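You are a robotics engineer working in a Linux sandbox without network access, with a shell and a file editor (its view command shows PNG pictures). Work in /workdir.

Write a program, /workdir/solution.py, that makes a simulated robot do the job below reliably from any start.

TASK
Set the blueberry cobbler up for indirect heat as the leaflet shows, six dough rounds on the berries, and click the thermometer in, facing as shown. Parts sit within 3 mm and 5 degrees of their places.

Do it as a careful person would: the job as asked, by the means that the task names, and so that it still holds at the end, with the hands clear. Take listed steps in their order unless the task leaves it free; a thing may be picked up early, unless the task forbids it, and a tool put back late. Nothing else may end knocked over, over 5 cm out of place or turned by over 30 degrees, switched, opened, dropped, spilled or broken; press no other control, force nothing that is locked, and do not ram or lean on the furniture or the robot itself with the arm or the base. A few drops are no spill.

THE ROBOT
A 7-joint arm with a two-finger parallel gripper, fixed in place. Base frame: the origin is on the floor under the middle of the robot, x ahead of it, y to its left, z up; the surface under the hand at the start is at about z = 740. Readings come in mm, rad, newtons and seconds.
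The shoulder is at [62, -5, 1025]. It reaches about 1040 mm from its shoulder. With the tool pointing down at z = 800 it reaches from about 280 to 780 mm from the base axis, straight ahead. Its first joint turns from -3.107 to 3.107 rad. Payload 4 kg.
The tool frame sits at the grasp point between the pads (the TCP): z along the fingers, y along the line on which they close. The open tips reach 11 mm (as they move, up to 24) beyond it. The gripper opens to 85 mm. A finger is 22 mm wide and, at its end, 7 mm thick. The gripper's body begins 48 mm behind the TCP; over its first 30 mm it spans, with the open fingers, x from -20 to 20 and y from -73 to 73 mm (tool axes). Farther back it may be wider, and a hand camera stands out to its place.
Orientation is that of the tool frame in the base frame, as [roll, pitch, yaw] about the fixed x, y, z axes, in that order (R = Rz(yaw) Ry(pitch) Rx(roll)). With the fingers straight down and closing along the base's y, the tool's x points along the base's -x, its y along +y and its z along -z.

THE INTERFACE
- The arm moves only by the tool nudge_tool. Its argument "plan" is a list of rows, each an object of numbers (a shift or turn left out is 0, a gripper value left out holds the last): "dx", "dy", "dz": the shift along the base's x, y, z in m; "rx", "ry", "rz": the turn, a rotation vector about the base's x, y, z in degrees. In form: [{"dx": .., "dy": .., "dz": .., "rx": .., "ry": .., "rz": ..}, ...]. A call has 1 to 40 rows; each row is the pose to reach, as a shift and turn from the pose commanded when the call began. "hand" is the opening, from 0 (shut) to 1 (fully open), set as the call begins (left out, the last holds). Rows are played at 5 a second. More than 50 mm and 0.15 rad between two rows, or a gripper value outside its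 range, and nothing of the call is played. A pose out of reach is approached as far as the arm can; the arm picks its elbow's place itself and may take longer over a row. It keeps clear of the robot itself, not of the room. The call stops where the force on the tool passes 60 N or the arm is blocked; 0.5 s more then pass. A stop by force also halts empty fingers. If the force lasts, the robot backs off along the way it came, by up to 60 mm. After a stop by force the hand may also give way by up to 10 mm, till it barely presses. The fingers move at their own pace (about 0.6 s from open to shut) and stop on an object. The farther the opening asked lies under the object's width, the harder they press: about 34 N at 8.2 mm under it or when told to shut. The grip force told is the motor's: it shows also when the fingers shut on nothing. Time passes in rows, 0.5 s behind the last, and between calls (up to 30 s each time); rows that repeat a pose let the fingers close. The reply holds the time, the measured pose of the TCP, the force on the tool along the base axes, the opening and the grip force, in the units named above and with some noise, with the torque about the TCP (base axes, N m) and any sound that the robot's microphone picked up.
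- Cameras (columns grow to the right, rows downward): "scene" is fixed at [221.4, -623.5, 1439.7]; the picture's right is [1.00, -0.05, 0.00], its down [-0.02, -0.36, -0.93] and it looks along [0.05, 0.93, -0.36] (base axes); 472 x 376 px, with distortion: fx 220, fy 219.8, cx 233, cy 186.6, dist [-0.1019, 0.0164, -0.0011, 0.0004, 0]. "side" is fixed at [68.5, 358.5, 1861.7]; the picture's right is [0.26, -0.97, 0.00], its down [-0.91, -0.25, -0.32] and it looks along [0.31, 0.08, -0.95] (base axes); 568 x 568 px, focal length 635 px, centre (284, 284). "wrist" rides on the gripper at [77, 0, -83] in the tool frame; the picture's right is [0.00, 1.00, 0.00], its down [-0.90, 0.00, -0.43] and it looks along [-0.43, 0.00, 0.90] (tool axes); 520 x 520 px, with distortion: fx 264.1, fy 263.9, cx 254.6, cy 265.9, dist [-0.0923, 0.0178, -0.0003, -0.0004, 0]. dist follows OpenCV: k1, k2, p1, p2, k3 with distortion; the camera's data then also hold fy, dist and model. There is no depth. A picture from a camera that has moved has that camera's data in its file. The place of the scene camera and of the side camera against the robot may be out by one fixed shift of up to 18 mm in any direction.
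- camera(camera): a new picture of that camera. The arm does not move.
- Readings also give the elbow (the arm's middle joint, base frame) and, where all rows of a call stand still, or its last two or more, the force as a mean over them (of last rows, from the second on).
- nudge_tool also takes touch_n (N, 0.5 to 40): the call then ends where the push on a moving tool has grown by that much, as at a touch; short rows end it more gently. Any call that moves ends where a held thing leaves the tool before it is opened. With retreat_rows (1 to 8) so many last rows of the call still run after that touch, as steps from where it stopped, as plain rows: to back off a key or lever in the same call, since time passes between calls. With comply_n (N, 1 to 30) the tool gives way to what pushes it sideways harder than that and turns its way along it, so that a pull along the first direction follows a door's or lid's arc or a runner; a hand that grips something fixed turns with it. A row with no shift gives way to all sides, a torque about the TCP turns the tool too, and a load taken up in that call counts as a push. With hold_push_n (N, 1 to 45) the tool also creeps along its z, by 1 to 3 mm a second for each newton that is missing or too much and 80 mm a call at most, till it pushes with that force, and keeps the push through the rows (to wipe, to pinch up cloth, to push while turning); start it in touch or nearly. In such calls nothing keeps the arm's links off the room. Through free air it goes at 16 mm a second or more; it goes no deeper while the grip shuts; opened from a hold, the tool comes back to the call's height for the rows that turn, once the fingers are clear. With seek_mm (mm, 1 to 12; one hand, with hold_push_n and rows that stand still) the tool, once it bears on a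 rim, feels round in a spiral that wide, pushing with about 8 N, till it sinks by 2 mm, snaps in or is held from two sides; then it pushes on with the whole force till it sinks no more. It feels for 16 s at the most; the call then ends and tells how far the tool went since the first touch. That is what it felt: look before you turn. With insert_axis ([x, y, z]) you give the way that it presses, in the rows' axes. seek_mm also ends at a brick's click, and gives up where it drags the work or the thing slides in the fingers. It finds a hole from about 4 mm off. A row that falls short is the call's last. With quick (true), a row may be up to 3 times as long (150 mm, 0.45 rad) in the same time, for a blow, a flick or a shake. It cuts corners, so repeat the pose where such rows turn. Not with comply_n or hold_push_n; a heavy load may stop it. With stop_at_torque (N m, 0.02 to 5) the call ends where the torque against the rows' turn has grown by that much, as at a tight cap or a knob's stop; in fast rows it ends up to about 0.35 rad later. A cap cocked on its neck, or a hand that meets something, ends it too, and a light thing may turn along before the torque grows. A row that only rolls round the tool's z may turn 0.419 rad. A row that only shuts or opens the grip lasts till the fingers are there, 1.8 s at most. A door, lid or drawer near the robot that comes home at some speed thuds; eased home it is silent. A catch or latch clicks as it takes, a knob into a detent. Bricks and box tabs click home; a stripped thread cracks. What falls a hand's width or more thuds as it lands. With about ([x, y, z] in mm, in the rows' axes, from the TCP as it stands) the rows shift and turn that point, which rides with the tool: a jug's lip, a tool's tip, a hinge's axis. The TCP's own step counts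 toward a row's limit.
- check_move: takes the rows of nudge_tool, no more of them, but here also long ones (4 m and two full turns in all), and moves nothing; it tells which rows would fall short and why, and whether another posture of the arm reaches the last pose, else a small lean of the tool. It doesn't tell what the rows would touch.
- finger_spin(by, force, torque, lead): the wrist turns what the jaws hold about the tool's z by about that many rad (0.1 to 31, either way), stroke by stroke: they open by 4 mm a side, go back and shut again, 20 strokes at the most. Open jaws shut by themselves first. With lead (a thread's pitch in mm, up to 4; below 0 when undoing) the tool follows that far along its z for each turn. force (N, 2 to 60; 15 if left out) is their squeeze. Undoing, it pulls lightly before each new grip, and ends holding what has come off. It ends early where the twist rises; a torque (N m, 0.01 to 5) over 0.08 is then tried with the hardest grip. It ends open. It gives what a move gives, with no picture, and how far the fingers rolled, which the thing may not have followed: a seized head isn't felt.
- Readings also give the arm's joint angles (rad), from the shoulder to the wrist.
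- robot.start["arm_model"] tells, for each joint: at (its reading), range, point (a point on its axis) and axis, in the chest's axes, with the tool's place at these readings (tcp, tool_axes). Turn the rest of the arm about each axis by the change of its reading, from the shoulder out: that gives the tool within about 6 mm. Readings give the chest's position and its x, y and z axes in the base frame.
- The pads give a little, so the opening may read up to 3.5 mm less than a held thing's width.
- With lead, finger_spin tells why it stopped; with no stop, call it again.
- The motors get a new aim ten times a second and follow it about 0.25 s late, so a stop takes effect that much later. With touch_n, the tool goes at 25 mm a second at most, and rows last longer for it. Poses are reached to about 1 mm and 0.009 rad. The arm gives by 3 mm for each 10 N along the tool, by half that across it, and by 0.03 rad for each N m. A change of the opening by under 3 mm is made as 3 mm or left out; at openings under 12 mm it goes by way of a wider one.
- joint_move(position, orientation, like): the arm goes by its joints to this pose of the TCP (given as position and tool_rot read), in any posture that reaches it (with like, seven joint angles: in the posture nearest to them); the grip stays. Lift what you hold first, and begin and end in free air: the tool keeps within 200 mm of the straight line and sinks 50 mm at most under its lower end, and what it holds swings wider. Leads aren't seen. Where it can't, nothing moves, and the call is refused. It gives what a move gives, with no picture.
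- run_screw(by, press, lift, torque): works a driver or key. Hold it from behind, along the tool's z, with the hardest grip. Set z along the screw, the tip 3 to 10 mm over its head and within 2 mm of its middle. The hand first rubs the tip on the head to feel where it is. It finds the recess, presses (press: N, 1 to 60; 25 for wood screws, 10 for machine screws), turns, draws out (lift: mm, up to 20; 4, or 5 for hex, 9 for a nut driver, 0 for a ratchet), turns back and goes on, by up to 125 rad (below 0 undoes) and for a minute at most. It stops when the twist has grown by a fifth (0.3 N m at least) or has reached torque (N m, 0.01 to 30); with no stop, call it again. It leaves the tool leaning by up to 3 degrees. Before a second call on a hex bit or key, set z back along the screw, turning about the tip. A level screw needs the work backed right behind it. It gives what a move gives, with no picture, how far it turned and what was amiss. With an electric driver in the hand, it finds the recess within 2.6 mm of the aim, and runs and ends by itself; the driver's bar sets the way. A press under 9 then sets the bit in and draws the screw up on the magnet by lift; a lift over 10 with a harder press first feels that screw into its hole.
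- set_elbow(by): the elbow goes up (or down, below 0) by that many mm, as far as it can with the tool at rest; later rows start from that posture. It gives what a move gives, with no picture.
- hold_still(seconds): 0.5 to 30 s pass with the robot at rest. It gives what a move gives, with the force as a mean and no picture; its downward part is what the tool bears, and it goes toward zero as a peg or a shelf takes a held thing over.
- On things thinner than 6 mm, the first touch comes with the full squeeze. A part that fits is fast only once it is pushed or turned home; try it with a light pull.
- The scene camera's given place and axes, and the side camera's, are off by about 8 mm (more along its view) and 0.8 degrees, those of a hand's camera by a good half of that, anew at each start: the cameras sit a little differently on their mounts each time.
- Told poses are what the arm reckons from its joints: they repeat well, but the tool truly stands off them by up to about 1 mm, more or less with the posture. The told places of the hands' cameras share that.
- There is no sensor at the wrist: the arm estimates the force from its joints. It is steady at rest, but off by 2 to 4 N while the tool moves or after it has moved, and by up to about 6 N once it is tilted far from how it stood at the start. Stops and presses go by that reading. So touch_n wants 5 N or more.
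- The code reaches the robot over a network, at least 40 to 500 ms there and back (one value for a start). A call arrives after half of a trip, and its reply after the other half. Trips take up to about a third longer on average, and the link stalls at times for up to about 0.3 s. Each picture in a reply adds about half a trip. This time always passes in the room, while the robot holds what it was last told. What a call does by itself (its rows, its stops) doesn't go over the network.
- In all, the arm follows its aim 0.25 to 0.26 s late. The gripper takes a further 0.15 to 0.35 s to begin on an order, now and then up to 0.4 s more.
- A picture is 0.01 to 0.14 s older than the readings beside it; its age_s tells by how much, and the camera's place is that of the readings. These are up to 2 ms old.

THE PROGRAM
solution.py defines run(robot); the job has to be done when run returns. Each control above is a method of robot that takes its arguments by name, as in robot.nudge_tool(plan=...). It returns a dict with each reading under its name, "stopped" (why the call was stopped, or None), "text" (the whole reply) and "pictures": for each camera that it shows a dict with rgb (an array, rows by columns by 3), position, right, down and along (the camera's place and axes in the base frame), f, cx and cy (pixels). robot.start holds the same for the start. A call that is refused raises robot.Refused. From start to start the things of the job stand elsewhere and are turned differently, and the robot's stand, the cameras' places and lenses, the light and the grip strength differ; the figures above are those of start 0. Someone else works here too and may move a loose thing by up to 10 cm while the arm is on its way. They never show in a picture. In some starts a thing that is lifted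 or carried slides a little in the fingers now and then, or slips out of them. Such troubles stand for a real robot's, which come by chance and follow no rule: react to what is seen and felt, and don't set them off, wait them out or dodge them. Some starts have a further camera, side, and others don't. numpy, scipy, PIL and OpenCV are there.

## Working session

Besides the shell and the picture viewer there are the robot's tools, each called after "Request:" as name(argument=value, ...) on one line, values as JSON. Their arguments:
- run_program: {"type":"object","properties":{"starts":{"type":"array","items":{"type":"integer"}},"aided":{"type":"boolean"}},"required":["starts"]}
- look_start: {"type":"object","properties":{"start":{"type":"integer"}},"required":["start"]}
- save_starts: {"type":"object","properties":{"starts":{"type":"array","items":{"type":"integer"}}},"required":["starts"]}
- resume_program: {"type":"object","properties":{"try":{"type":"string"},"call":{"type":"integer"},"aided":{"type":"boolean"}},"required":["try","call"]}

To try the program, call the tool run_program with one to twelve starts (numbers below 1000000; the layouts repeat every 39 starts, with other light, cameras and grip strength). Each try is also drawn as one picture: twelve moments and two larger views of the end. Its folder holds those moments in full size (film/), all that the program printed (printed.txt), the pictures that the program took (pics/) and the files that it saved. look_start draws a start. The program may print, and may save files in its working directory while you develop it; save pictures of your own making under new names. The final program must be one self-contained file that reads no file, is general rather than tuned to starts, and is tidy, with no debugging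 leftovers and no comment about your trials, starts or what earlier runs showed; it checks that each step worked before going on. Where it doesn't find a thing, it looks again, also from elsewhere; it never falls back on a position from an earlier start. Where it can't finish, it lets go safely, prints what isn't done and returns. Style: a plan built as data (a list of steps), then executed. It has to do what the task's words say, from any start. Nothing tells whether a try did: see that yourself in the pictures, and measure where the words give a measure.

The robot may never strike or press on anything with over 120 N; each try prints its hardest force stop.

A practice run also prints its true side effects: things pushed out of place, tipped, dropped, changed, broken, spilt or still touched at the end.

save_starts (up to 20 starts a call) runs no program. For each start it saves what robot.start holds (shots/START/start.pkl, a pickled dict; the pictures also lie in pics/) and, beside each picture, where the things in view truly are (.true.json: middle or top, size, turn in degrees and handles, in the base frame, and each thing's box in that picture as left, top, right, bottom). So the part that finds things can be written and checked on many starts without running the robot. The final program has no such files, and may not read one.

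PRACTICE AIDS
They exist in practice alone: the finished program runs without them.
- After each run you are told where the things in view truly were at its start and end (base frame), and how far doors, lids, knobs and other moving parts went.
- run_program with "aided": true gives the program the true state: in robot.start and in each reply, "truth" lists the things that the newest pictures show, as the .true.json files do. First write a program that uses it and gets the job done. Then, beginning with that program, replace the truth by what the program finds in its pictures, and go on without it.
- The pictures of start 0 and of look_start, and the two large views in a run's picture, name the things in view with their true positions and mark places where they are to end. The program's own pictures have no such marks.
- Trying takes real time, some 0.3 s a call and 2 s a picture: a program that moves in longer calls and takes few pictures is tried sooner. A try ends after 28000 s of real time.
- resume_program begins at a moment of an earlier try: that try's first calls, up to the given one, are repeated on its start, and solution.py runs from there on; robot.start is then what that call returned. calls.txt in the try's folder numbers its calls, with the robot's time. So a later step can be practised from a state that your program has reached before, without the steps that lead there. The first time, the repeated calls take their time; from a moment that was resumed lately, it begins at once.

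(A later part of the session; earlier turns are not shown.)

```bash
cd /workdir && cat src/p5_parts.py src/p6_looking.py
```

```text
# ---------------------------------------------------------------------------------------------------- parts and grips

# `tool` is the tool's pose in the part's frame. The fingers come in at the opening `enter`, are told to go to `shut`,
# then read within `reads`, and let go at `leave`.
Grip = namedtuple("Grip", "tool enter shut reads leave cost")
LEANS = (0, 12, -12, 24, 35, 45)
UPRIGHT = turn("y", 90)


def pads(orientation, spot, width, ahead=0.):
    """The tool with its fingertips, `width` apart, at `spot`, and then moved `ahead` along their ends."""
    return shift(*spot) @ orientation @ shift(x=ahead, z=-fingertip(width))


def sine(angle):
    return np.sin(np.radians(angle))


SHIELD_GRIPS = [
    Grip(pads(hand(along + back, lean), (*wall, 5 + abs(sine(lean)) * (11 - 12 * abs(sine(lean)))), 3, 12 * sine(lean)),
         25, 0, (1.5, 7), 25, cost + abs(lean) / 150)
    for wall, along, cost in (((0, -78.5), 0, 0), ((113.5, 0), 90, .3)) for back in (0, 180) for lean in LEANS]
TRIVET_GRIPS = [Grip(pads(hand(90, lean), (0, 0, 22), 48), 55, 30, (44, 51), 55, abs(lean) / 100) for lean in LEANS]
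DISH_GRIPS = [
    Grip(pads(turn("x", 13) @ hand(towards, lean), (0, -60.3, 32.6 + 11 * abs(sine(lean))), 4),
         25, 0, (2, 12), 25, abs(lean) / 40)
    for towards in (0, 180) for lean in (0, 10, -10, 20)]
ROUND_GRIPS = [Grip(pads(hand(0, lean), (0, 0, 2), 42, 8 * sine(lean)),
                    enter, 41.5, (33, 46), 46.5, cost + abs(lean) / 100)
               for enter, cost in ((58, 0), (50, .3)) for lean in LEANS]
STEEP_GRIPS = [Grip(pads(hand(0, lean), (0, 0, 0), 42) @ shift(z=past),
                    enter, 41.5, (33, 46), 50, cost + shallow + min(lean, 75) / 100)
               for enter, cost in ((58, 0), (50, .3)) for past, shallow in ((6, 0), (0, .5)) for lean in range(25, 195, 13)]
RIM_GRIPS = [Grip(pads(hand(towards, lean), (0, 0, max(-3.5, 11 * abs(sine(lean)) - 10)), 46, 7 * sine(lean)),
                  enter, 30, (42, 49), 58, cost + abs(lean) / 100 + abs(sine(towards)) / 4)
             for enter, cost in ((60, 0), (53, .3)) for towards in (0, 25, -25, 180, 155, -155, 45, -45, 135, -135)
             for lean in (*LEANS, 55, 65)]
COLLAR_GRIPS = [Grip(pads(hand(towards, lean), (37, 0, -3.5), 16, min(lean / 4, 6)),
                     28, 0, (12, 18), 28, 1 + lean / 100) for towards in (0, 180) for lean in (0, 12, 24, 35)]
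STANDING_GRIPS = [Grip(pads(hand(0, lean), (7, 0, 2.5), 46), opening, 30, (42, 49), opening, cost + narrow)
                  for lean, cost in ((50, 0), (42, .2), (56, .2)) for opening, narrow in ((60, 0), (53, .2))]
FACE_GRIPS = [Grip(inverse(UPRIGHT) @ pads(hand(towards, lean), (0, 0, 7), 14), 34, 0, (11, 18), 34, abs(lean) / 60)
              for towards in (90, -90) for lean in (0, 12, -12, 24, 35)]

# How a held part may slip: from one of the `guesses` on, with a `freedom` as in `fit`. A
# slip is made up for once a shift or turn passes its `notice`; those without one vanish as the part is set down.
Slipping = namedtuple("Slipping", "shape guesses freedom notice")
NEVER = np.inf
WALL_SLIPS = [shift(x=-6), shift(x=6), shift(z=6), *[turn("x", angle) for angle in (-18, -12, -6, 6, 12, 18)],
              *[turn("y", sign * angle) for angle in range(4, 41, 4) for sign in (-1, 1)]]
DIAL_SLIPS = [*[shift(**{axis: by}) for axis in "xz" for by in (-5, 5)],
              *[turn("y", pitch) @ turn("z", spin) for pitch in range(-30, 31, 10) for spin in range(-21, 22, 7)]]
SHIELD_SLIPPING = Slipping(SHIELD, WALL_SLIPS, vec(3, .5, 3, 5, 5, .5), vec(2.7, NEVER, 4.5, NEVER, 3, NEVER))
TRIVET_SLIPPING = SHIELD_SLIPPING._replace(shape=TRIVET)
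DISH_SLIPPING = SHIELD_SLIPPING._replace(shape=DISH)
DIAL_SLIPPING = Slipping(HELD_THERMOMETER, DIAL_SLIPS, vec(2, .5, 2, 1, 3, 3), vec(2.7, NEVER, 2.7, NEVER, 3.5, 2.5))

# `afar` is the shape to search for and `sure` the support that counts as seen. `levels` are the heights over the
# table at which the part may lie flat; the last is the one in the stack.
Part = namedtuple("Part", "shape afar sure levels solids grips slipping", defaults=((), None))

GRATE_PART = Part(GRATE, GRATE, .5, (0,), [
    slab(146, 96, 0, GRATE_TOP), slab(10.5, 10.5, 0, SOCKET_TOP, 10.5, at=SOCKET_PLACE[:2]),
    *[slab(14, 14, 0, 26, at=(x - 14, y)) for x in (-110, 110) for y in (-75, 75)]])
SHIELD_PART = Part(SHIELD, SHIELD, .7, (0, 17.4), [slab(115, 80, 0, 3, 10), slab(115, 80, 0, 20, 10, 3)],
                   SHIELD_GRIPS, SHIELD_SLIPPING)
TRIVET_PART = Part(TRIVET, TRIVET, .7, (0, 21.2), [slab(109.5, 74.5, 0, 30)], TRIVET_GRIPS, TRIVET_SLIPPING)
DISH_PART = Part(DISH, DISH, .48, (0, 51.2), [
    slab(88, 59, 0, 34, 20), slab(94, 65.5, 0, 50.5, 24, 5.7), *[slab(15, 28, 42, 50, at=(x, 0)) for x in (-112, 112)]],
    DISH_GRIPS, DISH_SLIPPING)
ROUND_PART = Part(ROUND, ROUND_FROM_AFAR, .5, (10, 18, 27.4, 95.2), [slab(22, 22, -10, 10, 22)], ROUND_GRIPS)
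THERMOMETER_PART = Part(THERMOMETER, DIAL, .62, (7.7, 15.7, 25.1), [
    slab(23, 23, -7.5, 7.5, 23), slab(16, 4, -4, 4, at=(39, 0)), slab(3, 8, -7.5, 7.5, at=(37, 0))],
    RIM_GRIPS + COLLAR_GRIPS, DIAL_SLIPPING)
BOARD_PART = Part(BOARD, BOARD, .45, (0,), [slab(115, 65, 0, 8)])
BLOCK_PART = Part(BLOCK, BLOCK, .85, (0,), [slab(30, 30, 0, 22)])
LEAFLET_PART = Part(LEAFLET, LEAFLET_FOOT, .7, (2,), [
    Solid(turn("x", 63) @ shift(0, 149, -20), vec(214, 152, 22), 0, 0), slab(214, 60, 0, 140, at=(0, 135))])


class Thing:
    """A part on the table. `home` is where it was found, `spot` its place on the grate once its turn has come."""

    def __init__(self, part, pose=None):
        self.part, self.pose, self.home, self.spot = part, pose, None, None
        self.fallen = False
        self.name = part.shape.name
        self.small = min(part.shape.size[:2]) < 30

    def solids(self):
        return posed(self.pose, self.part.solids)

    def top(self):
        return apply(self.pose, (0, 0, self.part.shape.size[2]))

    def footprint(self):
        return self.pose, self.part.shape.size

    def steep(self):
        """Whether the thing leans so far that it has to be laid flat before it can be put in its place."""
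        return tilt(self.pose) > (STEEP if self.small else 6)

    def spins(self):
        """The turns that leave the thing looking the same."""
        return [turn("z", angle) for angle in np.arange(0, 360, self.part.shape.symmetry or 7.5)]

    def turned_like(self, other):
        """Of the poses that leave the thing looking the same, the one nearest to the other pose."""
        return min((self.pose @ spin for spin in self.spins()), key=lambda pose: gap(pose, other)[1])


# ---------------------------------------------------------------------------------------------------- looking about

TABLE_HEIGHT = 740.
WANTED = [(LEAFLET_PART, False), (SHIELD_PART, True), (DISH_PART, True), (TRIVET_PART, True), *[(ROUND_PART, True)] * 6,
          (THERMOMETER_PART, True), (BLOCK_PART, False), (BOARD_PART, False)]
# Views of the grate, as spin and slant; spots to look at, along the grate and away from the robot.
GRATE_VIEWS = (-100, 0), (-50, 25), (0, 0), (45, -20), (95, 0)
FIRST_SPOTS = (300, -10), (0, -150), (-280, -110)
ALL_SPOTS = (-360, 40), (-330, -200), (0, -220), (330, -200), (360, 110), (0, 0)


def raised(tool, lift):
    inward = unit((SHOULDER - place(tool)) * (1, 1, 0))
    return max((shift(*lift * (UP + k * inward)) @ tool for k in (0, .5, 1)), key=lambda pose: min(ease(pose), 0))


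class Bench:
    """What is known of the table, and the moves of the empty hand that find it out."""

    def __init__(self, robot):
        self.arm = Arm(robot)
        self.table = TABLE_HEIGHT
        self.things, self.walls = [], []
        self.grate = self.area = None
        self.askews = cycle((0, 20, -20))

    def all_of(self, part):
        return [thing for thing in self.things if thing.part is part]

    def solids(self, but=None):
        fixed = [slab(2000, 2000, self.table - 50, self.table), slab(60, 60, 0, SHOULDER[2] + 70, 60, at=SHOULDER[:2])]
        return fixed + self.walls + [solid for thing in self.things if thing is not but for solid in thing.solids()]

    def front(self):
        """The grate's pose, turned so that y points away from the robot."""
        away = self.grate.pose[:3, 1] @ (place(self.grate.pose) - SHOULDER) > 0
        return self.grate.pose @ turn("z", 0 if away else 180)

    def room(self, tools):
        return clearances(swept(tools, hand_points(round(self.arm.opening))), self.solids()).min()

    def travel(self, goal):
        start = self.arm.pose
        needed = min(30, self.room([start]) - 3, self.room([goal]) - 3)
        length, angle = gap(start, goal)
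        if length < 130 and angle < 20 and self.room([blend(start, goal, k / 8) for k in range(8)]) > needed:
            return self.arm.go(goal)
        for lift in (0, 60, 130, 200):
            first, last = raised(start, lift), raised(goal, lift)
            joints = joints_for(first) if lift else self.arm.joints
            if self.room([tool_at(q) for q in np.linspace(joints, joints_for(last), 24)]) > needed:
                break
        if lift:
            self.arm.go(first)
        self.arm.swing(last)
        if lift:
            self.arm.go(goal)

    def view(self, target, height, spin=0., slant=0., aside=0.):
        """A shot of the target, from as nearly straight above as the arm and the room allow."""
        azimuth = bearing(target)
        sideways = turn("z", azimuth)[:3, 1]
        for outward in (0, 6, -6, 12, -12, 18, -18, 24, -24, 30, 36, 42):
            for more in (0, 35, -35):
                tool = turn(sideways, -outward) @ hand(azimuth + spin + more, 10 + slant)
                sight = (tool @ turn("y", -10))[:3, 2]
                tool[:3, 3] = target - height * sight + aside * sideways - apply(tool, place(CAMERA))
                if ease(tool) > .03 and self.room([tool]) > 25:
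                    self.travel(tool)
                    return self.arm.shoot()
        raise Trouble("there is no way to look there")

    def views(self, spots, height):
        shots = []
        for target in apply(self.front(), [(*spot, 0) for spot in spots]):
            with suppress(Trouble):
                shots.append(self.view(target, height))
        return shots

    def sight(self, thing, shots, guess):
        """Fits a thing from a guess; one that seems to lie flat on something is fitted as lying flat."""
        shape = thing.part.shape
        if shape is THERMOMETER:
            loose = fit_thermometer(shots, guess)
        elif shape is LEAFLET:
            return fit(shape, shots, guess, vec(30, 30, 3, 1, 1, 10), 10.)
        elif shape is ROUND:
            loose = fit_round(shots, guess, [AS_IT_IS, UPSIDE_DOWN] if thing.fallen else [AS_IT_IS])
            unmoved = thing.pose is not None and gap(loose.pose, thing.pose)[0] < 6
            if not (unmoved or any(is_dough(shot, loose.pose) for shot in shots)):
                loose = loose._replace(support=.68 * loose.support)
        else:
            loose = fit(shape, shots, guess, LOOSE)
        drop = min(self.table + vec(*thing.part.levels) - loose.pose[2, 3], key=abs)
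        pose, side = loose.pose, UPSIDE_DOWN if tilt(loose.pose) > 90 else AS_IT_IS
        if abs(drop) < 4 and tilt(pose @ side) < (9 if thing.small else 3):
            lying = shift(z=drop) @ level(pose) @ side @ turn("y", -1 if shape is THERMOMETER else 0)
            flat = fit(shape, shots, lying, FLAT if shape.symmetry else FLAT * NO_SPIN, 3.)
            if flat.support > loose.support - .1:
                pose = flat.pose
        if shape is ROUND and thing.fallen:
            pose = true_side_up(shots, pose, thing.pose)
        return loose._replace(pose=pose)

    def seek(self, thing, shots, centre, radius):
        """The poses within `radius` of `centre` at which the shots seem to show a thing, the likeliest first. A thing
        that was seen before and now doesn't show well as lying flat may have fallen."""
        part, foot, close = thing.part, vec(*centre[:2], self.table), radius < 200
        others = [other for other in self.things if other is not thing and other.part is not BOARD_PART
                  and (thing.small or not other.small)]

        def vacant(pose):
            return not any(other.small and gap(other.pose, pose)[0] < 19 for other in others)

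        def sighted(guesses, handicap=0.):
            found = [self.sight(thing, best_shots(shots, part.afar, guess, 2), guess) for guess in filter(vacant, guesses)]
            dev_seek(thing, found)  #dev
            return [(support - handicap, pose) for pose, support, doubt in found
                    if support - handicap > part.sure and doubt < 4 and vacant(pose)]

        guesses = [] if thing.pose is None else [thing.pose]
        for height in part.levels[:1] if thing.pose is None else part.levels:
            taken = [other.footprint() for other in others if abs(other.pose[2, 3] - self.table - height) < 12]
            guesses += search(part.afar, shots, shift(*foot + height * UP), radius, 3, taken)
        if part is THERMOMETER_PART:
            guesses += [face @ shift(z=-7) for shot in shots for face in plain_discs(shot, 21.3, self.table + 19)
                        if np.linalg.norm((place(face) - centre)[:2]) < radius]
        sightings = sighted(guesses)
        if thing.pose is not None and all(thing.fallen and support < .8 for support, _ in sightings):
            if part is ROUND_PART:
                sightings += sighted(tumbled_rounds(shots, foot, radius, range(22, 123, 10) if close else [22]), .05)
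            elif close and not thing.small:
                sightings += sighted(tumbled(part.shape, shots, foot, radius), .05)
        poses = []
        for _, pose in sorted(sightings, key=itemgetter(0), reverse=True):
            if all(gap(pose, better)[0] > 60 for better in poses):
                poses.append(pose)
        return poses

    def whereabouts(self, thing):
        """Poses to look for a thing at: where it was, and then where it seems to be from higher up and from all over."""
        yield thing.pose
        for spots in [apply(inverse(self.front()), place(thing.pose))[:2]], ALL_SPOTS:
            yield from self.seek(thing, self.views(spots, 340), place(self.grate.pose), 600)[:3]

    def locate(self, thing):
        """Finds a thing, measures it from close above, and returns those shots."""
        for guess in self.whereabouts(thing):
            for _ in range(3):
                stereo = thing.small or tilt(guess) > 6
                shots = [self.view(Thing(thing.part, guess).top(), 190 if thing.small else 250, aside=aside)
                         for aside in ((-60, 60) if stereo else (0,))]
                poses = self.seek(thing, shots, place(guess), 110)
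                if not poses:
                    break
                if gap(poses[0], guess)[0] < 30 and (stereo or tilt(poses[0]) < 6):
                    thing.pose = poses[0]
                    return shots
                guess = thing.pose = poses[0]
        raise Trouble(f"the {thing.name} isn't to be found")

    def find_grate(self):
        """Looks out over the table in one direction after another, and returns the shots."""
        start = bearing(place(self.arm.pose))
        foot = vec(*SHOULDER[:2], self.table)
        shots = []
        for azimuth in sorted(range(-75, 76, 30), key=lambda azimuth: abs(azimuth - .65 * start)):
            ahead, tool = turn("z", azimuth)[:3, 0], hand(azimuth, 25)
            tool[:3, 3] = foot + 480 * ahead + 500 * UP - apply(tool, place(CAMERA))
            self.travel(tool)
            shot = self.arm.shoot()
            shots.append(shot)
            best = best_fit(GRATE, [shot], search(GRATE, [shot], shift(*foot + 620 * ahead), 350, 3), vec(30, 30, 10, 1, 1, 15))
            log("far view", azimuth, best.support)  #dev
            if best.support > .8 and shot.shows(shot.project(apply(best.pose, GRATE.edges[0].points))).mean() > .8:
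                self.grate = Thing(GRATE_PART, level(best.pose))
                self.things = [self.grate]
                return shots
        raise Trouble("the grate isn't to be found")

    def survey(self):
        """Finds the grate, how the camera sits on the hand, and all the other things."""
        self.arm.mount, self.things, self.walls = None, [], []
        askew = next(self.askews)
        shots = self.find_grate()
        close = [self.view(self.grate.top(), 315, spin + askew, slant) for spin, slant in GRATE_VIEWS]
        shots += close + self.views(FIRST_SPOTS, 420)
        self.arm.mount = find_mount(shots)
        for shot in shots:
            shot.seat(self.arm.mount)
        grate = fit_grate(GRATE, close, vec(*place(self.grate.pose)[:2], TABLE_HEIGHT), 60, LEVEL)
        if grate.support < GRATE_PART.sure + .15:
            raise Trouble("the grate doesn't show clearly")
        ends = [level(grate.pose) @ spin for spin in self.grate.spins()]
        sockets = [fit(SOCKET, close, end @ shift(*SOCKET_PLACE), vec(1, 1, .1, .01, .01, .01), 3.).support for end in ends]
        log("grate", place(grate.pose), yaw(grate.pose), grate.support, sockets, len(shots))  #dev
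        if max(sockets) < min(sockets) + .25:
            raise Trouble("the grate's socket doesn't show clearly")
        self.grate.pose = ends[np.argmax(sockets)]
        self.table = self.grate.pose[2, 3]
        further = [ALL_SPOTS]
        for part, needed in WANTED:
            thing = Thing(part)
            region = (apply(self.front(), (0, 170, 0)), 200) if part is LEAFLET_PART else (place(self.grate.pose), 560)
            poses = self.seek(thing, shots, *region)
            if not poses and needed and further:
                shots += self.views(further.pop(), 320)
                poses = self.seek(thing, shots, place(self.grate.pose), 600)
            if poses:
                thing.pose = thing.home = poses[0]
                self.things.append(thing)
                dev_truth("found", thing)  #dev
            elif needed:
                raise Trouble(f"a {thing.name} isn't to be found")
        self.fence_off()

    def fence_off(self):
        """The table is known to reach under all the things; what stands beyond them to the sides isn't known."""
        points = np.vstack([surface(thing.solids(), 30) for thing in self.things])
        self.area = cv2.convexHull(points[:, :2].astype(np.float32))
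        along = apply(inverse(self.grate.pose), points)[:, 0]
        self.walls = posed(self.grate.pose, [slab(200, 600, 0, 330, at=(x, 0)) for x in (along.min() - 270, along.max() + 270)])
```

```bash
cd /workdir && sed -n 1,290p src/p7_job.py
```

```text
# ---------------------------------------------------------------------------------------------------- handling

class NoGrip(Trouble):
    pass


# In the tool's frame, `taken` is the held thing's pose as the fingers shut, `offset` its pose after lasting slips, and
# `sag` how it hangs from there till it is set down. `origin` is where it lay.
Hold = namedtuple("Hold", "thing grip taken offset sag origin")
STACK = vec(-14, 0, 0)
BEARERS = {TRIVET.name: SHIELD_PART, DISH.name: TRIVET_PART, ROUND.name: DISH_PART}
STANDING_HEIGHT = 45.
ROOMY = 13.
FELT = .6  # The least grip force that tells a round from empty fingers.
DISH_RECOIL = 1.  # How far the dish springs back towards the hand as the fingers open.


def cheapest(candidates, cost):
    """The three cheapest candidates that are possible at all, each after its cost."""
    priced = sorted(((cost(candidate), candidate) for candidate in candidates), key=itemgetter(0))
    return [pair for pair in priced[:3] if pair[0] < np.inf]


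def tipped(thing, poses, angles):
    """A small thing tipped about its y from these flat poses, with its lowest edge still on the table."""
    length, _, height = thing.part.solids[0].half
    return [shift(z=length * abs(sine(angle)) + height * (abs(sine(angle + 90)) - 1)) @ pose @ turn("y", angle)
            for pose in poses for angle in angles]


def ways(start, goal, hold):
    """Ways for the tool to bring a held thing over the goal: first those that keep it level, low ones first."""
    tool = inverse(hold.offset)
    spin = heading((goal @ tool)[:3, 1]) - heading((start @ tool)[:3, 1])
    righted = turn("z", -spin) @ goal
    righted[:3, 3] = place(start)
    if gap(start, righted)[1] < 30:
        start = righted
    height = max(start[2, 3], goal[2, 3])
    inward = unit((SHOULDER - (place(start) + place(goal)) / 2) * (1, 1, 0))
    timings = (0, 1), (.4, 1), (0, .6), (.3, .7)
    for extra, bow, total, (begin, end) in product((0, 20, 45, 80), (0, 60, -50, 130), both_ways(spin), timings):
        way = []
        for share in np.linspace(0, 1, 25):
            turned = np.clip((share - begin) / (end - begin), 0, 1)
            pose = turn("z", total * turned) @ blend(start, righted, turned)
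            pose[:3, 3] = place(start) + share * (place(goal) - place(start) + 4 * (1 - share) * bow * inward)
            pose[2, 3] = height + extra
            way.append(pose @ tool)
        yield way
    for extra in (20, 60, 110, 170, 230):
        ends = [joints_for(raised(pose @ tool, height + extra - pose[2, 3])) for pose in (start, goal)]
        way = [tool_at(joints) for joints in np.linspace(*ends, 25)]
        log("  by joints", extra, max(tilt(pose @ hold.offset) for pose in way))  #dev
        if hold.thing.small or max(tilt(pose @ hold.offset) for pose in way) < 15:
            yield way


class Job(Bench):
    def __init__(self, robot):
        super().__init__(robot)
        self.hold = None
        self.standing = None
        self.dial_up = False

    def choose(self, thing, grips, goals, limit=np.inf):
        """The easiest and roomiest grip and goal between which the thing can be carried; a goal that is tipped up
        counts against itself. The thing's pose is turned to suit the grip."""
        solids, options = self.solids(thing), []
        starts = [thing.pose @ spin for spin in thing.spins()]
        for grip in grips:
            taking = cheapest(starts, lambda start: risk(start @ grip.tool, grip.enter, solids)
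                              + gap(start @ grip.tool, self.arm.pose)[1] / 1500)
            leaving = taking and cheapest(goals, lambda goal: risk(goal @ grip.tool, grip.leave, solids)
                                          + tilt(goal) / 90)
            for (first, start), (last, goal) in product(taking, leaving):
                wrist = abs(joints_for(start @ grip.tool) - joints_for(goal @ grip.tool))[4:].sum()
                options.append((grip.cost + first + last + wrist / 30, grip, start, goal))
        for cost, grip, start, goal in sorted(options, key=itemgetter(0))[:25]:
            taken = inverse(grip.tool)
            hold = Hold(thing, grip, taken, taken, np.eye(4), start)
            if cost < limit and self.way_to(shift(z=20) @ goal, hold, shift(z=40) @ start @ grip.tool, 7.):
                thing.pose = start
                log("  grip", thing.name, "lean", round(tilt(grip.tool @ turn("x", 180))), (grip.cost, cost - grip.cost))  #dev
                return grip, goal
        raise NoGrip(f"there is no way to take the {thing.name}")

    def close_on(self, thing, grip):
        """From just above a thing, goes down round it and shuts the fingers."""
        tool = thing.pose @ grip.tool
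        self.arm.go(backed(tool, 32))
        self.arm.follow([tool], 40, touch_n=8)
        if gap(self.arm.pose, tool)[0] > 3:
            self.arm.go(backed(self.arm.pose, 50))
            raise Trouble(f"the fingers met something on the way to the {thing.name}")
        self.arm.set_opening(grip.shut)
        x, _, z = place(inverse(self.arm.pose) @ tool)
        taken = shift(x, 0, z) @ inverse(grip.tool)
        self.hold = Hold(thing, grip, taken, taken, np.eye(4), thing.pose)
        log("  shut", self.arm.opening, self.arm.reply["gripper_force"], self.arm.reply["wrist_force"], place(self.arm.pose) - place(tool))  #dev
        self.feel_hold()

    def hover(self, thing, grip):
        if abs(self.arm.opening - grip.enter) > 2:
            self.arm.set_opening(grip.enter)
        self.travel(backed(thing.pose @ grip.tool, 50))

    def take(self, thing, shots, grips, goals, limit=np.inf):
        """Lifts a thing, just seen in the shots, in a grip that suits one of the goals, and returns that goal."""
        dev_truth("top", thing)  #dev
        grip, goal = self.choose(thing, grips, goals, limit)
        self.hover(thing, grip)
        shot = self.arm.shoot()
        near = fit(thing.part.shape, [shot], thing.pose, vec(10, 10, 3, 3, 3, 5))
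        log("  near", near.support, gap(near.pose, thing.pose))  #dev
        if near.support < thing.part.sure - .15 or gap(near.pose, thing.pose)[0] > (8 if thing.small else 4):
            raise Trouble(f"the {thing.name} isn't where it was")
        before = thing.pose
        if thing.small:
            thing.pose = self.sight(thing, [shot, *shots], thing.pose).pose
        dev_truth("near", thing)  #dev
        if gap(before, thing.pose)[1] > 5 or risk(thing.pose @ grip.tool, grip.enter, self.solids(thing)) == np.inf:
            grip, goal = self.choose(thing, grips, goals, limit)
            self.hover(thing, grip)
        self.close_on(thing, grip)
        self.arm.follow([shift(z=40) @ self.arm.pose], 60)
        self.see_hold()
        return goal

    def feel_hold(self):
        thing, grip, _, offset, sag, _ = self.hold
        thing.pose = self.arm.pose @ sag @ offset
        if not grip.reads[0] < self.arm.opening < grip.reads[1]:
            self.give_up_hold()

    def give_up_hold(self):
        thing = self.hold.thing
        thing.fallen = True
        log("  lost", self.arm.opening, self.arm.reply["gripper_force"])  #dev
        self.release()
        raise Trouble(f"the {thing.name} isn't in the fingers")

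    def see_round(self, pose):
        """Fits the held round from this pose on. Its grip is too light always to be felt."""
        shots = [self.arm.shoot()]
        support = fit(ROUND, shots, pose, vec(5, 1, 3, 5, 10, .001), 12.).support
        log("  #%d round" % DEV["n"], support, self.arm.opening, self.arm.reply["gripper_force"], true_of(self.hold.thing, pose))  #dev
        if support < .36 and self.arm.reply["gripper_force"] < FELT:
            self.give_up_hold()
        return fit(ROUND, shots, pose, vec(5, 1, .01, .01, .01, .001), 12.)

    def see_hold(self):
        """Checks that the thing is still held, and measures how it has sagged, slid and pitched in the fingers."""
        self.feel_hold()
        thing, taken, offset = self.hold.thing, self.hold.taken, self.hold.offset
        if thing.part is ROUND_PART:
            if self.arm.reply["gripper_force"] < FELT:
                self.see_round(thing.pose)
            return None
        shape, guesses, freedom, notice = thing.part.slipping
        shot, most = self.arm.shoot(), thing.part.sure - .25
        pinch = taken if thing.small else shift(z=fingertip(self.arm.opening) - 8)
        pivot, rest = self.arm.pose @ pinch, inverse(pinch) @ taken
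        for guess in [np.eye(4), inverse(pinch) @ offset @ inverse(rest), *guesses]:
            seen = fit(shape, [shot], pivot @ guess @ rest, freedom, 5. if thing.small else 8., pivot=pivot)
            slip = inverse(pivot) @ seen.pose @ inverse(rest)
            step = np.r_[place(slip), rotation_between(np.eye(4), slip)]
            moved = (abs(step) > notice).any()
            worth = seen.support - .12 * moved - .002 * abs(step).sum()
            if worth > most:
                most = worth
                lasting = step * (notice < NEVER if moved else vec(0 if thing.small else .5, 0, 0, 0, 0, 0))
                slid, hanging = (pinch @ twist(np.r_[lasting[:3], turns[3:]]) @ rest for turns in (lasting, step))
                self.hold = self.hold._replace(offset=slid, sag=hanging @ inverse(slid))
                thing.pose = seen.pose
                dev_seen = seen.support, moved, step[:3], step[3:]  #dev
        dev_hold(self, taken, locals().get("dev_seen"))  #dev
        return shot

    def way_to(self, goal, hold, tool, least=0.):
        """The first way from this pose of the tool that the arm can follow with room to spare, or else the roomiest.
        It climbs as late as it can."""
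        solids = self.solids(hold.thing)
        points = np.vstack([apply(hold.sag @ hold.offset, surface(hold.thing.part.solids, 20)),
                            hand_points(max(hold.grip.shut, hold.grip.reads[0]))])

        def room_along(way):
            slack = max(min(0, ease(way[0]), ease(way[-1])) - .03, -.25)
            if any(ease(pose) < slack for pose in way) or abs(np.diff(list(map(joints_for, way)), axis=0)).max() > 1:
                return -np.inf
            return clearances(swept(way, points), solids, 20.).min()

        best, most = None, least
        for way in ways(tool @ hold.offset, goal, hold):
            room = room_along(way)
            if room > most:
                best, most = way, room
            if room > ROOMY:
                break
        log("  way", most)  #dev
        if most > ROOMY:
            climb = (best[0] @ hold.offset)[2, 3] - (tool @ hold.offset)[2, 3]
            for done in range(24, 7, -2):
                way = [shift(z=-climb * np.clip((done - k) / 8, 0, 1)) @ pose for k, pose in enumerate(best)]
                if room_along(way) > ROOMY:
                    return way
        return best

    def carry(self, goal):
        """Brings the held thing to a pose in free air, and looks at how it sits there."""
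        for _ in range(3):
            way = self.way_to(goal, self.hold, self.arm.pose)
            if way is None:
                break
            dev_drop(self, way)  #dev
            if all(gap(self.arm.pose, leg[-1])[0] < .5 or self.arm.follow(leg)
                   for leg in (way[:1], way[1:], [goal @ inverse(self.hold.offset)])):
                return self.see_hold()
            if "left" not in (self.arm.reply["stopped"] or ""):
                break
            self.see_hold()
        raise Trouble(f"the {self.hold.thing.name} couldn't be carried")

    def line_up(self, tool):
        """Brings the tool exactly to a pose close by."""
        for _ in range(2):
            if max(gap(self.arm.pose, tool)) > .4:
                self.arm.follow([tool], 60)

    def first_touch(self, goal):
        """The tool's pose at which the lowest edge of the held thing, as it hangs, is at its place in the goal."""
        thing, _, _, offset, sag, _ = self.hold
        tool = goal @ inverse(offset)
        hanging = tool @ sag @ offset
        lowest = -np.sign(hanging[2, :3]) * (abs(hanging[2, :3]) > .02) * (*thing.part.solids[0].half[:2], 0)
        return shift(*apply(goal, lowest) - apply(hanging, lowest)) @ tool

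    def lower(self, goal):
        """Sets the held thing down on its lowest edge and lets it settle about that. A round that proves to have slid
        is moved over."""
        thing = self.hold.thing
        for _ in range(3):
            touch, rest = self.first_touch(goal), goal @ inverse(self.hold.offset)
            self.line_up(shift(z=8) @ touch)
            self.arm.follow([touch, rest, shift(z=-1 if thing.small else -3) @ rest], 40, touch_n=10)
            self.feel_hold()
            log("  lowered", place(touch) - place(rest), place(self.arm.pose) - place(rest), self.arm.reply["wrist_force"][2], self.arm.opening, self.arm.reply["gripper_force"])  #dev
            if thing.part is not ROUND_PART or tilt(goal) > 1:
                break
            seen = self.see_round(goal)
            slide = (place(seen.pose) - place(goal)) @ np.cross(self.arm.pose[:3, 1], UP)
            log("  #%d down" % DEV["n"], seen.support, slide)  #dev
            if seen.support < .35 or abs(slide) < 2:
                break
            self.hold = self.hold._replace(offset=inverse(self.arm.pose) @ seen.pose)
            self.arm.follow([shift(z=6) @ self.arm.pose], 40)

    def release(self):
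        (thing, grip, _, offset, *_), self.hold = self.hold, None
        thing.pose = self.arm.pose @ offset
        self.arm.set_opening(max(grip.leave, self.arm.opening + 3))
        clear = backed(self.arm.pose, 25)
        self.arm.go(clear, raised(clear, 35), speed=100)

    def put(self, goal):
        self.carry(shift(z=20) @ self.first_touch(goal) @ self.hold.offset)
        self.lower(goal)
        self.release()

    def free_places(self, thing):
        """Poses for a small thing on free parts of the table, those first where it can best be taken again."""
        solids = self.solids(thing)
        centre = vec(*place(self.grate.pose)[:2], self.table + thing.part.levels[0])
        spots = [centre + (x, y, 0) for x in range(-560, 561, 35) for y in range(-560, 561, 35)]
        spots = [spot for spot in spots if cv2.pointPolygonTest(self.area, tuple(spot[:2]), True) > 35]
        spots.sort(key=lambda spot: abs(np.linalg.norm(spot - SHOULDER) - 650) / 20 - clearances(spot, solids[1:], 80.).min())
        angles, grip = ((range(-90, 91, 30), STANDING_GRIPS[0]) if thing.part is THERMOMETER_PART
                        else (range(0, 360, 30), STEEP_GRIPS[1]))
        poses = [shift(*spot) @ turn("z", bearing(spot) + angle) for spot in spots[:24] for angle in angles]
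        body = surface(thing.part.solids, 12)
        poses = [pose for pose in poses if clearances(apply(pose, body), solids[1:]).min() > 10]
        return sorted(poses, key=lambda pose: risk(pose @ grip.tool, grip.enter, solids))

    def lay_aside(self, thing, shots):
        """Lays a thing that lies awkwardly flat on the table. A small one may be let go tipped up, to drop flat. A round
        that is upside down is stood on its edge, to be laid down the other way next."""
        grips, goals = thing.part.grips, [thing.home @ spin for spin in thing.spins()]
        if thing.part is THERMOMETER_PART:
```

```bash
cd /workdir && sed -n 291,520p src/p7_job.py; cat src/p8_plan.py; cat dev/t61.py
```

```text
            goals = tipped(thing, self.free_places(thing)[:14], (0, -12, -24))
        elif thing.part is ROUND_PART:
            grips, goals = STEEP_GRIPS, tipped(thing, self.free_places(thing)[:40], (0, 18, 36, 90, 100, 180))
        self.put(self.take(thing, shots, grips, goals))

    def let_go(self):
        """After trouble: puts back what is still held, or else sets it down where it is."""
        with suppress(Trouble):
            if self.hold is not None:
                self.feel_hold()
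                self.put(self.hold.origin)
        if self.hold is not None:
            self.arm.follow([shift(z=self.table + 5 - self.hold.thing.pose[2, 3]) @ self.arm.pose], 40, touch_n=8)
            with suppress(Trouble):
                self.release()

    # ------------------------------------------------------------------------------------------------ the stack

    def places_of(self, thing):
        """Where a thing belongs: going by the grate, and going by the part that bears it."""
        by_grate = self.grate.pose @ shift(*STACK + (*thing.spot, thing.part.levels[-1]))
        if thing.name not in BEARERS:
            return by_grate, by_grate
        bearer, = self.all_of(BEARERS[thing.name])
        by_bearer = level(bearer.turned_like(by_grate)) @ shift(*thing.spot)
        by_bearer[2, 3] = by_grate[2, 3]
        return by_grate, blend(by_grate, by_bearer, .75 if bearer.part is TRIVET_PART else 1)

    def inspect(self):
        """Measures the grate and what is on top of it from straight above, and returns the things that are seen."""
        stacked = [thing for thing in self.things
                   if thing.spot is not None and gap(thing.pose, self.places_of(thing)[0])[0] < 30]
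        covers = [(thing.pose, (92, 64, 50)) for thing in stacked if thing.part is DISH_PART]
        centre = apply(self.grate.pose, STACK + GRATE_TOP * UP)
        shot = self.view(centre, 300, wrap(yaw(self.front()) + 90 - bearing(centre)))
        frame = GRATE._replace(edges=GRATE.edges[:1]) if stacked else GRATE
        grate = fit(frame, [shot], self.grate.pose, FLAT, 5., covers)
        log("  grate", grate.support, gap(grate.pose, self.grate.pose))  #dev
        if grate.support < GRATE_PART.sure:
            grate = fit_grate(frame, [shot], place(self.grate.pose), 120, FLAT)
            if grate.support < GRATE_PART.sure + .2:
                raise Trouble("the grate doesn't show clearly")
        before, self.grate.pose = self.grate.pose, level(Thing(GRATE_PART, grate.pose).turned_like(self.grate.pose))
        if gap(before, self.grate.pose)[0] > 2.5:
            for thing in stacked:
                thing.pose = self.grate.pose @ inverse(before) @ thing.pose
        seen, highest = [], max((thing.part.levels[-1] for thing in stacked), default=0)
        for thing in stacked:
            if thing.part.levels[-1] < highest and thing.part is not DISH_PART:
                continue
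            guess = shift(z=self.table + thing.part.levels[-1] - thing.pose[2, 3]) @ level(thing.pose)
            sighting = fit(ROUND, [shot], guess, FLAT * NO_SPIN) if thing.small else self.sight(thing, [shot], guess)
            if sighting.support > thing.part.sure - .1:
                thing.pose = sighting.pose
                seen.append(thing)
            dev_inspect(self, thing, sighting)  #dev
        return seen

    def miss(self, thing):
        """How far a thing is off its places at worst. The dish may be 1 mm more off where the outer rounds lie."""
        misses = []
        for goal in self.places_of(thing):
            pose = thing.turned_like(goal)
            if abs(pose[2, 3] - goal[2, 3]) > 4 or gap(pose, goal)[1] > 4 and not thing.small:
                return np.inf
            misses.append(np.hypot(*(place(pose) - place(goal))[:2]))
            if thing.part is DISH_PART:
                misses += [np.hypot(*(apply(pose, spot) - apply(goal, spot))[:2]) - 1
                           for spot in product((-56, 56), (-28, 28), [0])]
        return max(misses)

    def stack(self, part, spot=(0, 0)):
        """Puts a part in its place on the grate, and corrects it till it is seen to sit well."""
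        thing = next((thing for thing in self.all_of(part) if thing.spot == spot), None)
        if thing is None:
            thing = max((thing for thing in self.all_of(part) if thing.spot is None), key=self.elbow_room)
            thing.spot = spot
        trim = np.zeros(3)
        for limit in (2.1, 2.3, 2.5, 2.7):
            shots = self.lying_flat(thing)
            goal = blend(*self.places_of(thing), .5)
            recoil = shift(y=DISH_RECOIL if part is DISH_PART else 0)
            goals = [shift(*trim) @ goal @ spin @ recoil for spin in thing.spins()]
            self.put(self.take(thing, shots, part.grips, goals))
            if thing in self.inspect():
                miss = self.miss(thing)
                if limit < miss < 4:
                    trim[:2] += (place(blend(*self.places_of(thing), .5)) - place(thing.pose))[:2] / 2
                if miss < limit and thing.fallen and part is ROUND_PART:
                    self.locate(thing)
                if miss < limit and not thing.steep():
                    return
        raise Trouble(f"the {thing.name} doesn't come to sit in its place")

    def lying_flat(self, thing):
        """Finds a thing, lays it flat if it leans too far, and returns the shots. A large part may have knocked its
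        bearer in falling."""
        for _ in range(5):
            shots = self.locate(thing)
            if not thing.steep():
                return shots
            self.lay_aside(thing, shots)
            for bearer in [] if thing.small else self.all_of(BEARERS.get(thing.name)):
                if bearer not in self.inspect() or self.miss(bearer) > 2.7:
                    self.stack(bearer.part)
        raise Trouble(f"the {thing.name} doesn't come to lie flat")

    def elbow_room(self, thing):
        others = [solid for other in self.things if other is not thing and other.part is not BOARD_PART
                  for solid in other.solids()]
        return clearances(thing.top(), others, 100.).min()

    # ------------------------------------------------------------------------------------------------ the thermometer

    def clear_parts(self):
        """Takes the thermometer away where it leans on a part that is to be lifted."""
        thing, = self.all_of(THERMOMETER_PART)
        parts = [solid for other in self.things if other.part.grips and not other.small for solid in other.solids()]
        if tilt(thing.pose) > 15 and clearances(surface(thing.solids(), 8), parts).min() < 8:
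            self.lay_aside(thing, self.locate(thing))

    def in_socket(self, angle):
        """The thermometer standing loosely in the socket, its top side facing this way from the grate's x."""
        return self.grate.pose @ shift(*SOCKET_PLACE + STANDING_HEIGHT * UP) @ turn("z", angle) @ UPRIGHT

    def turn_to_front(self, standing):
        """The easiest way to turn the standing thermometer's dial to the front: how easy, the grip and the turn."""
        spin = yaw(self.grate.pose) + (-90 if self.dial_up else 90) - heading(standing[:3, 2])
        options = []
        for grip, total in product(FACE_GRIPS, both_ways(spin)):
            poses = [about(place(standing), turn("z", angle)) @ standing for angle in np.linspace(0, total, 19)]
            slack = min(.3, ease(backed(standing @ grip.tool, 50)), *(ease(pose @ grip.tool) for pose in poses))
            options.append((slack - grip.cost / 2 - abs(total) / 2000, grip, poses))
        return max(options, key=itemgetter(0))

    def standing_goals(self):
        return [pose for pose in map(self.in_socket, range(0, 360, 10)) if self.turn_to_front(pose)[0] > -.15]

    def stand_thermometer(self, thing):
        """Takes the lying thermometer by its rim and stands its peg in the socket, and returns how it stands."""
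        goals, shots = self.standing_goals(), self.locate(thing)
        try:
            goal = self.take(thing, shots, STANDING_GRIPS, goals, 3.5)
        except NoGrip:
            self.lay_aside(thing, shots)
            goal = self.take(thing, self.locate(thing), STANDING_GRIPS, goals)
        shot = self.carry(shift(z=24) @ goal)
        self.dial_up = shows_print(shot, thing.pose)
        if self.turn_to_front(goal)[0] < -.15:
            raise Trouble("the thermometer's other side is up")
        expected = self.grate.pose @ shift(*SOCKET_PLACE)
        socket = fit(SOCKET, [shot], expected, vec(2, 2, .01, .01, .01, .01))
        log("  socket", socket.support, place(socket.pose) - place(expected), self.dial_up)  #dev
        if socket.support > .5:
            goal = shift(*(place(socket.pose) - place(expected)) / 2) @ goal
        for aside in (0, 0, 3, -3, 6, -6):
            aim = goal @ shift(z=aside) @ inverse(self.hold.offset)
            self.line_up(shift(z=15) @ aim)
            if not self.arm.follow([aim], 12, touch_n=7) and self.arm.pose[2, 3] < aim[2, 3] + 7.5:
                log("  touch", place(self.arm.pose) - place(aim))  #dev
                spiral = [turn("z", angle) @ shift(.5 + angle / 720, 0, 5 - angle / 90) for angle in range(0, 721, 60)]
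                self.arm.follow([shift(*place(step)) @ aim for step in spiral] + [shift(z=-3) @ aim], 10)
                log("  worked in", place(self.arm.pose) - place(aim), self.arm.reply["wrist_force"])  #dev
            self.see_hold()
            tip = apply(thing.pose, (55, 0, 0)) - apply(goal, (STANDING_HEIGHT, 0, 0))
            log("  tip", tip, tilt(thing.pose @ inverse(UPRIGHT)))  #dev
            if np.hypot(*tip[:2]) < 6 and tip[2] < -7 and tilt(thing.pose @ inverse(UPRIGHT)) < 12:
                self.release()
                return goal
            self.arm.go(shift(z=20) @ self.arm.pose, speed=60)
            self.see_hold()
        raise Trouble("the thermometer doesn't go into the socket")

    def press(self, depth, force):
        """Pushes straight down step by step till it clicks, by `depth` and with `force` at most. Each step makes up
        for how the arm gives way sideways. Where it goes hard, the thermometer is rocked in the socket."""
        start, mouth = self.arm.pose, apply(self.grate.pose, SOCKET_PLACE - 4 * UP)
        for count in range(30):
            clicked, sunk = self.arm.clicked, start[2, 3] - self.arm.pose[2, 3]
            lower = shift(z=-sunk - (1.5 if clicked else 2)) @ start
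            hard = self.arm.reply["wrist_force"][2] > 22 and not clicked and count % 2
            rocking = [about(mouth, turn(turn("z", angle)[:3, 0], 2.5)) @ lower for angle in range(0, 361, 45) if hard]
            self.arm.nudge([lower, *rocking, lower])
            log("  press", self.arm.pose[2, 3] - self.table, (place(self.arm.pose) - place(start))[:2], self.arm.reply["wrist_force"], bool(hard))  #dev
            if clicked or self.arm.reply["stopped"] or self.arm.reply["wrist_force"][2] > force or sunk > depth:
                return

    def poke(self, grip):
        """Presses on the standing thermometer with the shut fingers."""
        self.arm.set_opening(0)
        on_top = shift(z=16) @ self.standing @ grip.tool
        self.travel(shift(z=25) @ on_top)
        if not self.arm.follow([shift(z=-10) @ on_top], 20, touch_n=8):
            self.press(14, 52)
        self.arm.go(shift(z=60) @ self.arm.pose)

    def click_in(self):
        """Stands the thermometer in the socket, turns its dial to the front and presses it home."""
        thing, = self.all_of(THERMOMETER_PART)
        if self.standing is None:
            self.standing = self.stand_thermometer(thing)
            self.arm.clicked = False
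        thing.pose = self.standing
        _, grip, poses = self.turn_to_front(self.standing)
        self.hover(thing, grip)
        try:
            self.close_on(thing, grip)
        except Trouble:
            thing.pose = shift(*place(self.standing))
            self.locate(thing)
            self.standing = None
            raise
        self.arm.go(*[pose @ grip.tool for pose in poses])
        self.standing = poses[-1]
        self.press(11, 36)
        self.release()
        thing.pose = self.standing
        if not self.arm.clicked:
            self.poke(grip)
        if not self.arm.clicked:
            raise Trouble("the thermometer doesn't click in")

    def look_over(self):
        """Checks the filled dish, and puts right a dough round that has been pushed aside."""
        seen = self.inspect()
        for thing in self.all_of(ROUND_PART):
            if thing not in seen or self.miss(thing) > 2.5:
                self.stack(ROUND_PART, thing.spot)


# ---------------------------------------------------------------------------------------------------- the plan

Step = namedtuple("Step", "aim action arguments", defaults=((),))
PLAN = [
    Step("finding the grate and the parts", Job.survey),
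    Step("freeing the parts to be lifted", Job.clear_parts),
    Step("the heat shield on the grate", Job.stack, (SHIELD_PART,)),
    Step("the trivet in the shield", Job.stack, (TRIVET_PART,)),
    Step("the dish on the trivet", Job.stack, (DISH_PART,)),
    *[Step(f"the {row} {column} dough round", Job.stack, (ROUND_PART, (x, y)))
      for row, y in (("front", -28), ("back", 28)) for column, x in (("middle", 0), ("left", -56), ("right", 56))],
    Step("a look over the six rounds", Job.look_over),
    Step("the thermometer clicked in, facing the front", Job.click_in),
    Step("the last look over the cobbler", Job.look_over),
]
ATTEMPTS = 6


def carry_out(job, step):
    for _ in range(ATTEMPTS):
        try:
            step.action(job, *step.arguments)
            return True
        except (Trouble, job.arm.robot.Refused) as trouble:
            print(f"Trouble with {step.aim}: {trouble}.")
            job.let_go()
    return False


def run(robot):
    job = Job(robot)
    plan = dev_start(job, PLAN)  #dev
    for number, step in enumerate(PLAN):
        if step not in plan: continue  #dev
        dev_step(job, step)  #dev
        if not carry_out(job, step):
            print("Not done: " + "; ".join(step.aim for step in PLAN[number:]) + ".")
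            return
    dev_step(job, None)  #dev
    print("Done.")
"""t61 RUN AIM NAME 'shots' [radius]: seek offline. Things other than NAME nearest to the loss are taken from the state"""
import sys,time; A=sys.argv[1:]
exec(open('/workdir/dev/lib.py').read()); exec(open('/workdir/dev/t24.py').read().split("if __name__")[0])
run,aim,name=A[:3]; S=shots_of(run); j=job_of(run,aim); sh=[S[int(n)] for n in A[3].split()]; DEV['truth']=sh[-1].truth
old=run<'040'
for t in j.things:
    if old and t.part is ROUND_PART: t.pose=t.pose@shift(z=10)
L=[t for t in j.things if name in t.name and t.spot is None]
t=max(L,key=j.elbow_room); t.fallen=True
s=sh[-1]; c=place(j.grate.pose) if len(A)>4 else np.mean([x.eye+190*x.pose[:3,2] for x in sh],0)
if len(A)>5: t.pose=shift(*eval(A[5]))
def dev_seek(th,F):
    for f in sorted(F,key=lambda f:-f.support)[:6]: _print("   ",round(f.support,2),round(f.doubt,1),place(f.pose),round(tilt(f.pose)),true_of(th,f.pose))
t0=time.time()
for p in j.seek(t,sh,c,float(A[4]) if len(A)>4 else 110): _print(place(p),round(tilt(p)),round(j.sight(t,best_shots(sh,t.part.afar,p,2),p).support,2),true_of(t,p))
_print(time.time()-t0)
```

```bash
cd /workdir && cat dev/ed.py && cat dev/hooks.py && cat build.py && cat dev/drops.py
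```

```text
def sub(p, old, new, end=None):
    s=open(p).read()
    if end is not None:
        i=s.index(old); j=s.index(end,i) if end else len(s); s=s[:i]+new+s[j:]
    else:
        assert old in s, old; s=s.replace(old,new)
    open(p,'w').write(s)
P1,P2,PC,P3,P4,P5,P6,P7,P8=sorted(__import__('glob').glob('/workdir/src/p*.py'))
HK='/workdir/dev/hooks.py'


# ---- dev hooks
import pickle, time, os
np.set_printoptions(precision=1, suppress=True, linewidth=250)
DEV = dict(n=0, truth=[], arm=None, log=None)
RESUME = None
def fmt(v):
    if isinstance(v, (float, np.floating)): return '%.2f' % v
    if isinstance(v, (tuple, list)): return '(' + ' '.join(fmt(x) for x in v) + ')'
    return str(v)
def log(*a):
    if DEV['log'] is None: DEV['log'] = open('log.txt', 'a')
    DEV['log'].write(' '.join(fmt(x) for x in a) + '\n'); DEV['log'].flush()
_print = print
def print(*a):
    _print(*a); log('!!', *a)
def dev_shot(arm, reply, shot):
    DEV['n'] += 1; DEV['truth'] = reply.get('truth') or []
    pic = dict(reply['pictures']['wrist']); pic['rgb'] = cv2.imencode('.png', pic['rgb'])[1]
    with open('shots.pkl', 'ab') as f: pickle.dump(dict(n=DEV['n'], pic=pic, opening=arm.opening, mount=arm.mount, truth=DEV['truth'], tool=arm.pose, t=arm.reply['time_s']), f)
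def dev_nudge(arm, poses, options):
    if arm.reply['elbow'][2] < 1080 and gap(poses[0], poses[-1])[0] > 30: log('    elbow', arm.reply['elbow'], arm.joints)
    r = arm.reply; heard = [l for l in r['text'].splitlines() if l.startswith('heard')]
    if r['stopped'] or heard or 'out of reach' in r['text']:
        log('    nudge', r['time_s'], str(r['stopped'])[:50], heard, 'reach!' * ('out of reach' in r['text']), gap(arm.pose, poses[-1]), r['wrist_force'], r['opening'], r['gripper_force'])
def true_of(thing, pose):
    key = {'heat shield': 'shield', 'dough round': 'round', 'grate': 'baking', 'block': 'stand'}.get(thing.name, thing.name)
    mid = apply(pose, {'thermometer': (15.5, 0, 0), 'leaflet': (0, 96, 132), 'grate': (0, 0, 17), 'dough round': (0, 0, 0)}.get(thing.name, (0, 0, thing.part.shape.size[2] / 2)))
    L = [t for t in DEV['truth'] if key in t['name']]
    if not L: return ''
    t = min(L, key=lambda t: np.linalg.norm(mid - t['centre']))
    return 'err %s yaw %.1f truetilt %s' % (mid - t['centre'], 0 if thing.name == 'dough round' else wrap(2 * (yaw(pose) - t['yaw'] - 90 * (thing.name == 'thermometer'))) / 2, t['tilt'])
def dev_truth(tag, thing):
    log('  #%d' % DEV['n'], tag, thing.name, place(thing.pose), 'tilt %.1f' % tilt(thing.pose), true_of(thing, thing.pose))
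def dev_seek(thing, sightings):
    log('    seek', thing.name, sorted([s.support for s in sightings])[::-1][:6])
def dev_hold(job, before, seen):
    h = job.hold
    log('  #%d' % DEV['n'], 'hold', seen, job.arm.opening, job.arm.reply['gripper_force'], true_of(h.thing, h.thing.pose))
    with open('holds.pkl', 'ab') as f: pickle.dump(dict(n=DEV['n'], kind='hold', name=h.thing.name, expected=job.arm.pose @ before, seen=h.thing.pose), f)
def dev_extra(job, kind):
    job.arm.shoot(); h = job.hold
    log('  #%d' % DEV['n'], kind, true_of(h.thing, job.arm.pose @ h.offset))
    with open('holds.pkl', 'ab') as f: pickle.dump(dict(n=DEV['n'], kind=kind, name=h.thing.name, expected=job.arm.pose @ h.offset, grate=job.grate.pose), f)
def dev_inspect(job, thing, sighting):
    DEV.setdefault('seen', {}); key = (thing.name, thing.spot); m = job.miss(thing)
    if abs(DEV['seen'].get(key, -9) - m) < .5 and sighting.support > thing.part.sure: return
    DEV['seen'][key] = m
    log('  #%d' % DEV['n'], 'sits', thing.name, thing.spot, sighting.support, 'miss', job.miss(thing), (place(thing.pose) - place(job.places_of(thing)[0]))[:2], true_of(thing, sighting.pose))
PARTS = {p.shape.name: p for p in (GRATE_PART, SHIELD_PART, TRIVET_PART, DISH_PART, ROUND_PART, THERMOMETER_PART, BOARD_PART, BLOCK_PART, LEAFLET_PART)}
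def dev_step(job, step):
    log('==', step and step.aim, 't', job.arm.reply['time_s'])
    state = dict(aim=step and step.aim, t=job.arm.reply['time_s'], mount=job.arm.mount, table=job.table, area=job.area, walls=[tuple(w) for w in job.walls], things=[(t.name, t.pose, t.spot) for t in job.things])
    with open('states.pkl', 'ab') as f: pickle.dump(state, f)
def dev_start(job, plan):
    if RESUME is None: return plan
    s = pickle.loads(RESUME); job.arm.mount = s['mount']; job.table = s['table']; job.area = s['area']; job.walls = [Solid(*w) for w in s['walls']]
    for n, pose, spot in s['things']:
        t = Thing(PARTS[n], pose); t.spot = spot; t.home = pose; job.things.append(t)
    job.grate = job.things[0]
    return plan[[p.aim for p in plan].index(s['aim']):]
DROPS = {}
def dev_drop(job, way):
    """DROPS: name -> how many of its carries are cut short by opening the fingers."""
    h = job.hold; arm = job.arm
    rng = DEV.setdefault('rng', np.random.default_rng(int(abs(job.grate.pose[0, 3]) * 1000) + DROPS.get('seed', 0)))
    done = DEV.setdefault('dropped', set())
    if id(h.thing) in done or rng.random() > DROPS.get(h.thing.name, 0): return
    done.add(id(h.thing)); k = int(rng.integers(2, 25))
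    if not (arm.follow(way[:1]) and arm.follow(way[1:k + 1])): return job.see_hold()
    arm.nudge([blend(way[k - 1], way[k], 1 + min(1, 7 / (1e-6 + gap(way[k - 1], way[k])[1])))], hand=min(arm.opening + 14, 85) / FULL_OPENING)
    arm.nudge([arm.pose] * 3, hand=min(arm.opening + 6, 85) / FULL_OPENING)
    log('  DROP', h.thing.name, k, place(arm.pose @ h.offset) - (0, 0, job.table))
    job.give_up_hold()
"""build.py [final] | [resume RUN AIM-PART]"""
import glob, sys, pickle
src = ''.join(open(f).read() for f in sorted(glob.glob('/workdir/src/p*.py')))
if 'final' in sys.argv:
    src = ''.join(l for l in src.splitlines(True) if not l.rstrip().endswith('#dev'))
else:
    src += open('/workdir/dev/hooks.py').read()
    if 'resume' in sys.argv:
        f = open(f'/workdir/runs/{sys.argv[2]}/states.pkl', 'rb')
        while True:
            s = pickle.load(f)
            if sys.argv[3] in s['aim']: break
        src += 'RESUME = %r\n' % pickle.dumps(s)
        calls = [l.split() for l in open(f'/workdir/runs/{sys.argv[2]}/calls.txt')]
        print(s['aim'], s['t'], [c for c in calls if abs(float(c[1]) - s['t']) < 1])
if 'drops' in sys.argv: src += 'DROPS = %s\n' % sys.argv[sys.argv.index('drops') + 1]
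if 'exp' in sys.argv: src += open(sys.argv[sys.argv.index('exp') + 1]).read()
compile(src, 'solution.py', 'exec')
open('/workdir/solution.py', 'w').write(src)
"""drops.py PREFIX: what followed each drop"""
import glob,sys,re
for d in sorted(glob.glob('/workdir/runs/'+sys.argv[1]+'*')):
    L=open(d+'/log.txt').read().splitlines(); print('#####',d[14:]); out=''
    for l in L:
        if 'DROP' in l: print(out); out='DROP '+' '.join(l.split()[1:]); continue
        m=re.match(r'\s+#(\d+) top (.*?) \[.*?([\d.]+)\] tilt (\S+) err \[(.*?)\].*truetilt (\d+)',l)
        if m: out+=' | #%s z%d t%d/%s e%.0f'%(m[1],float(m[3])-740,float(m[4]),m[6],max(abs(float(x)) for x in m[5].split()))
        elif l.startswith('!!') and "fingers." not in l: out+=' !'+l.split(': ')[-1][:28]
        elif l.startswith('  lost') and ' | ' in out: out+=' LOST'
        elif l.startswith('=='): out+=' //'
    print(out)
```

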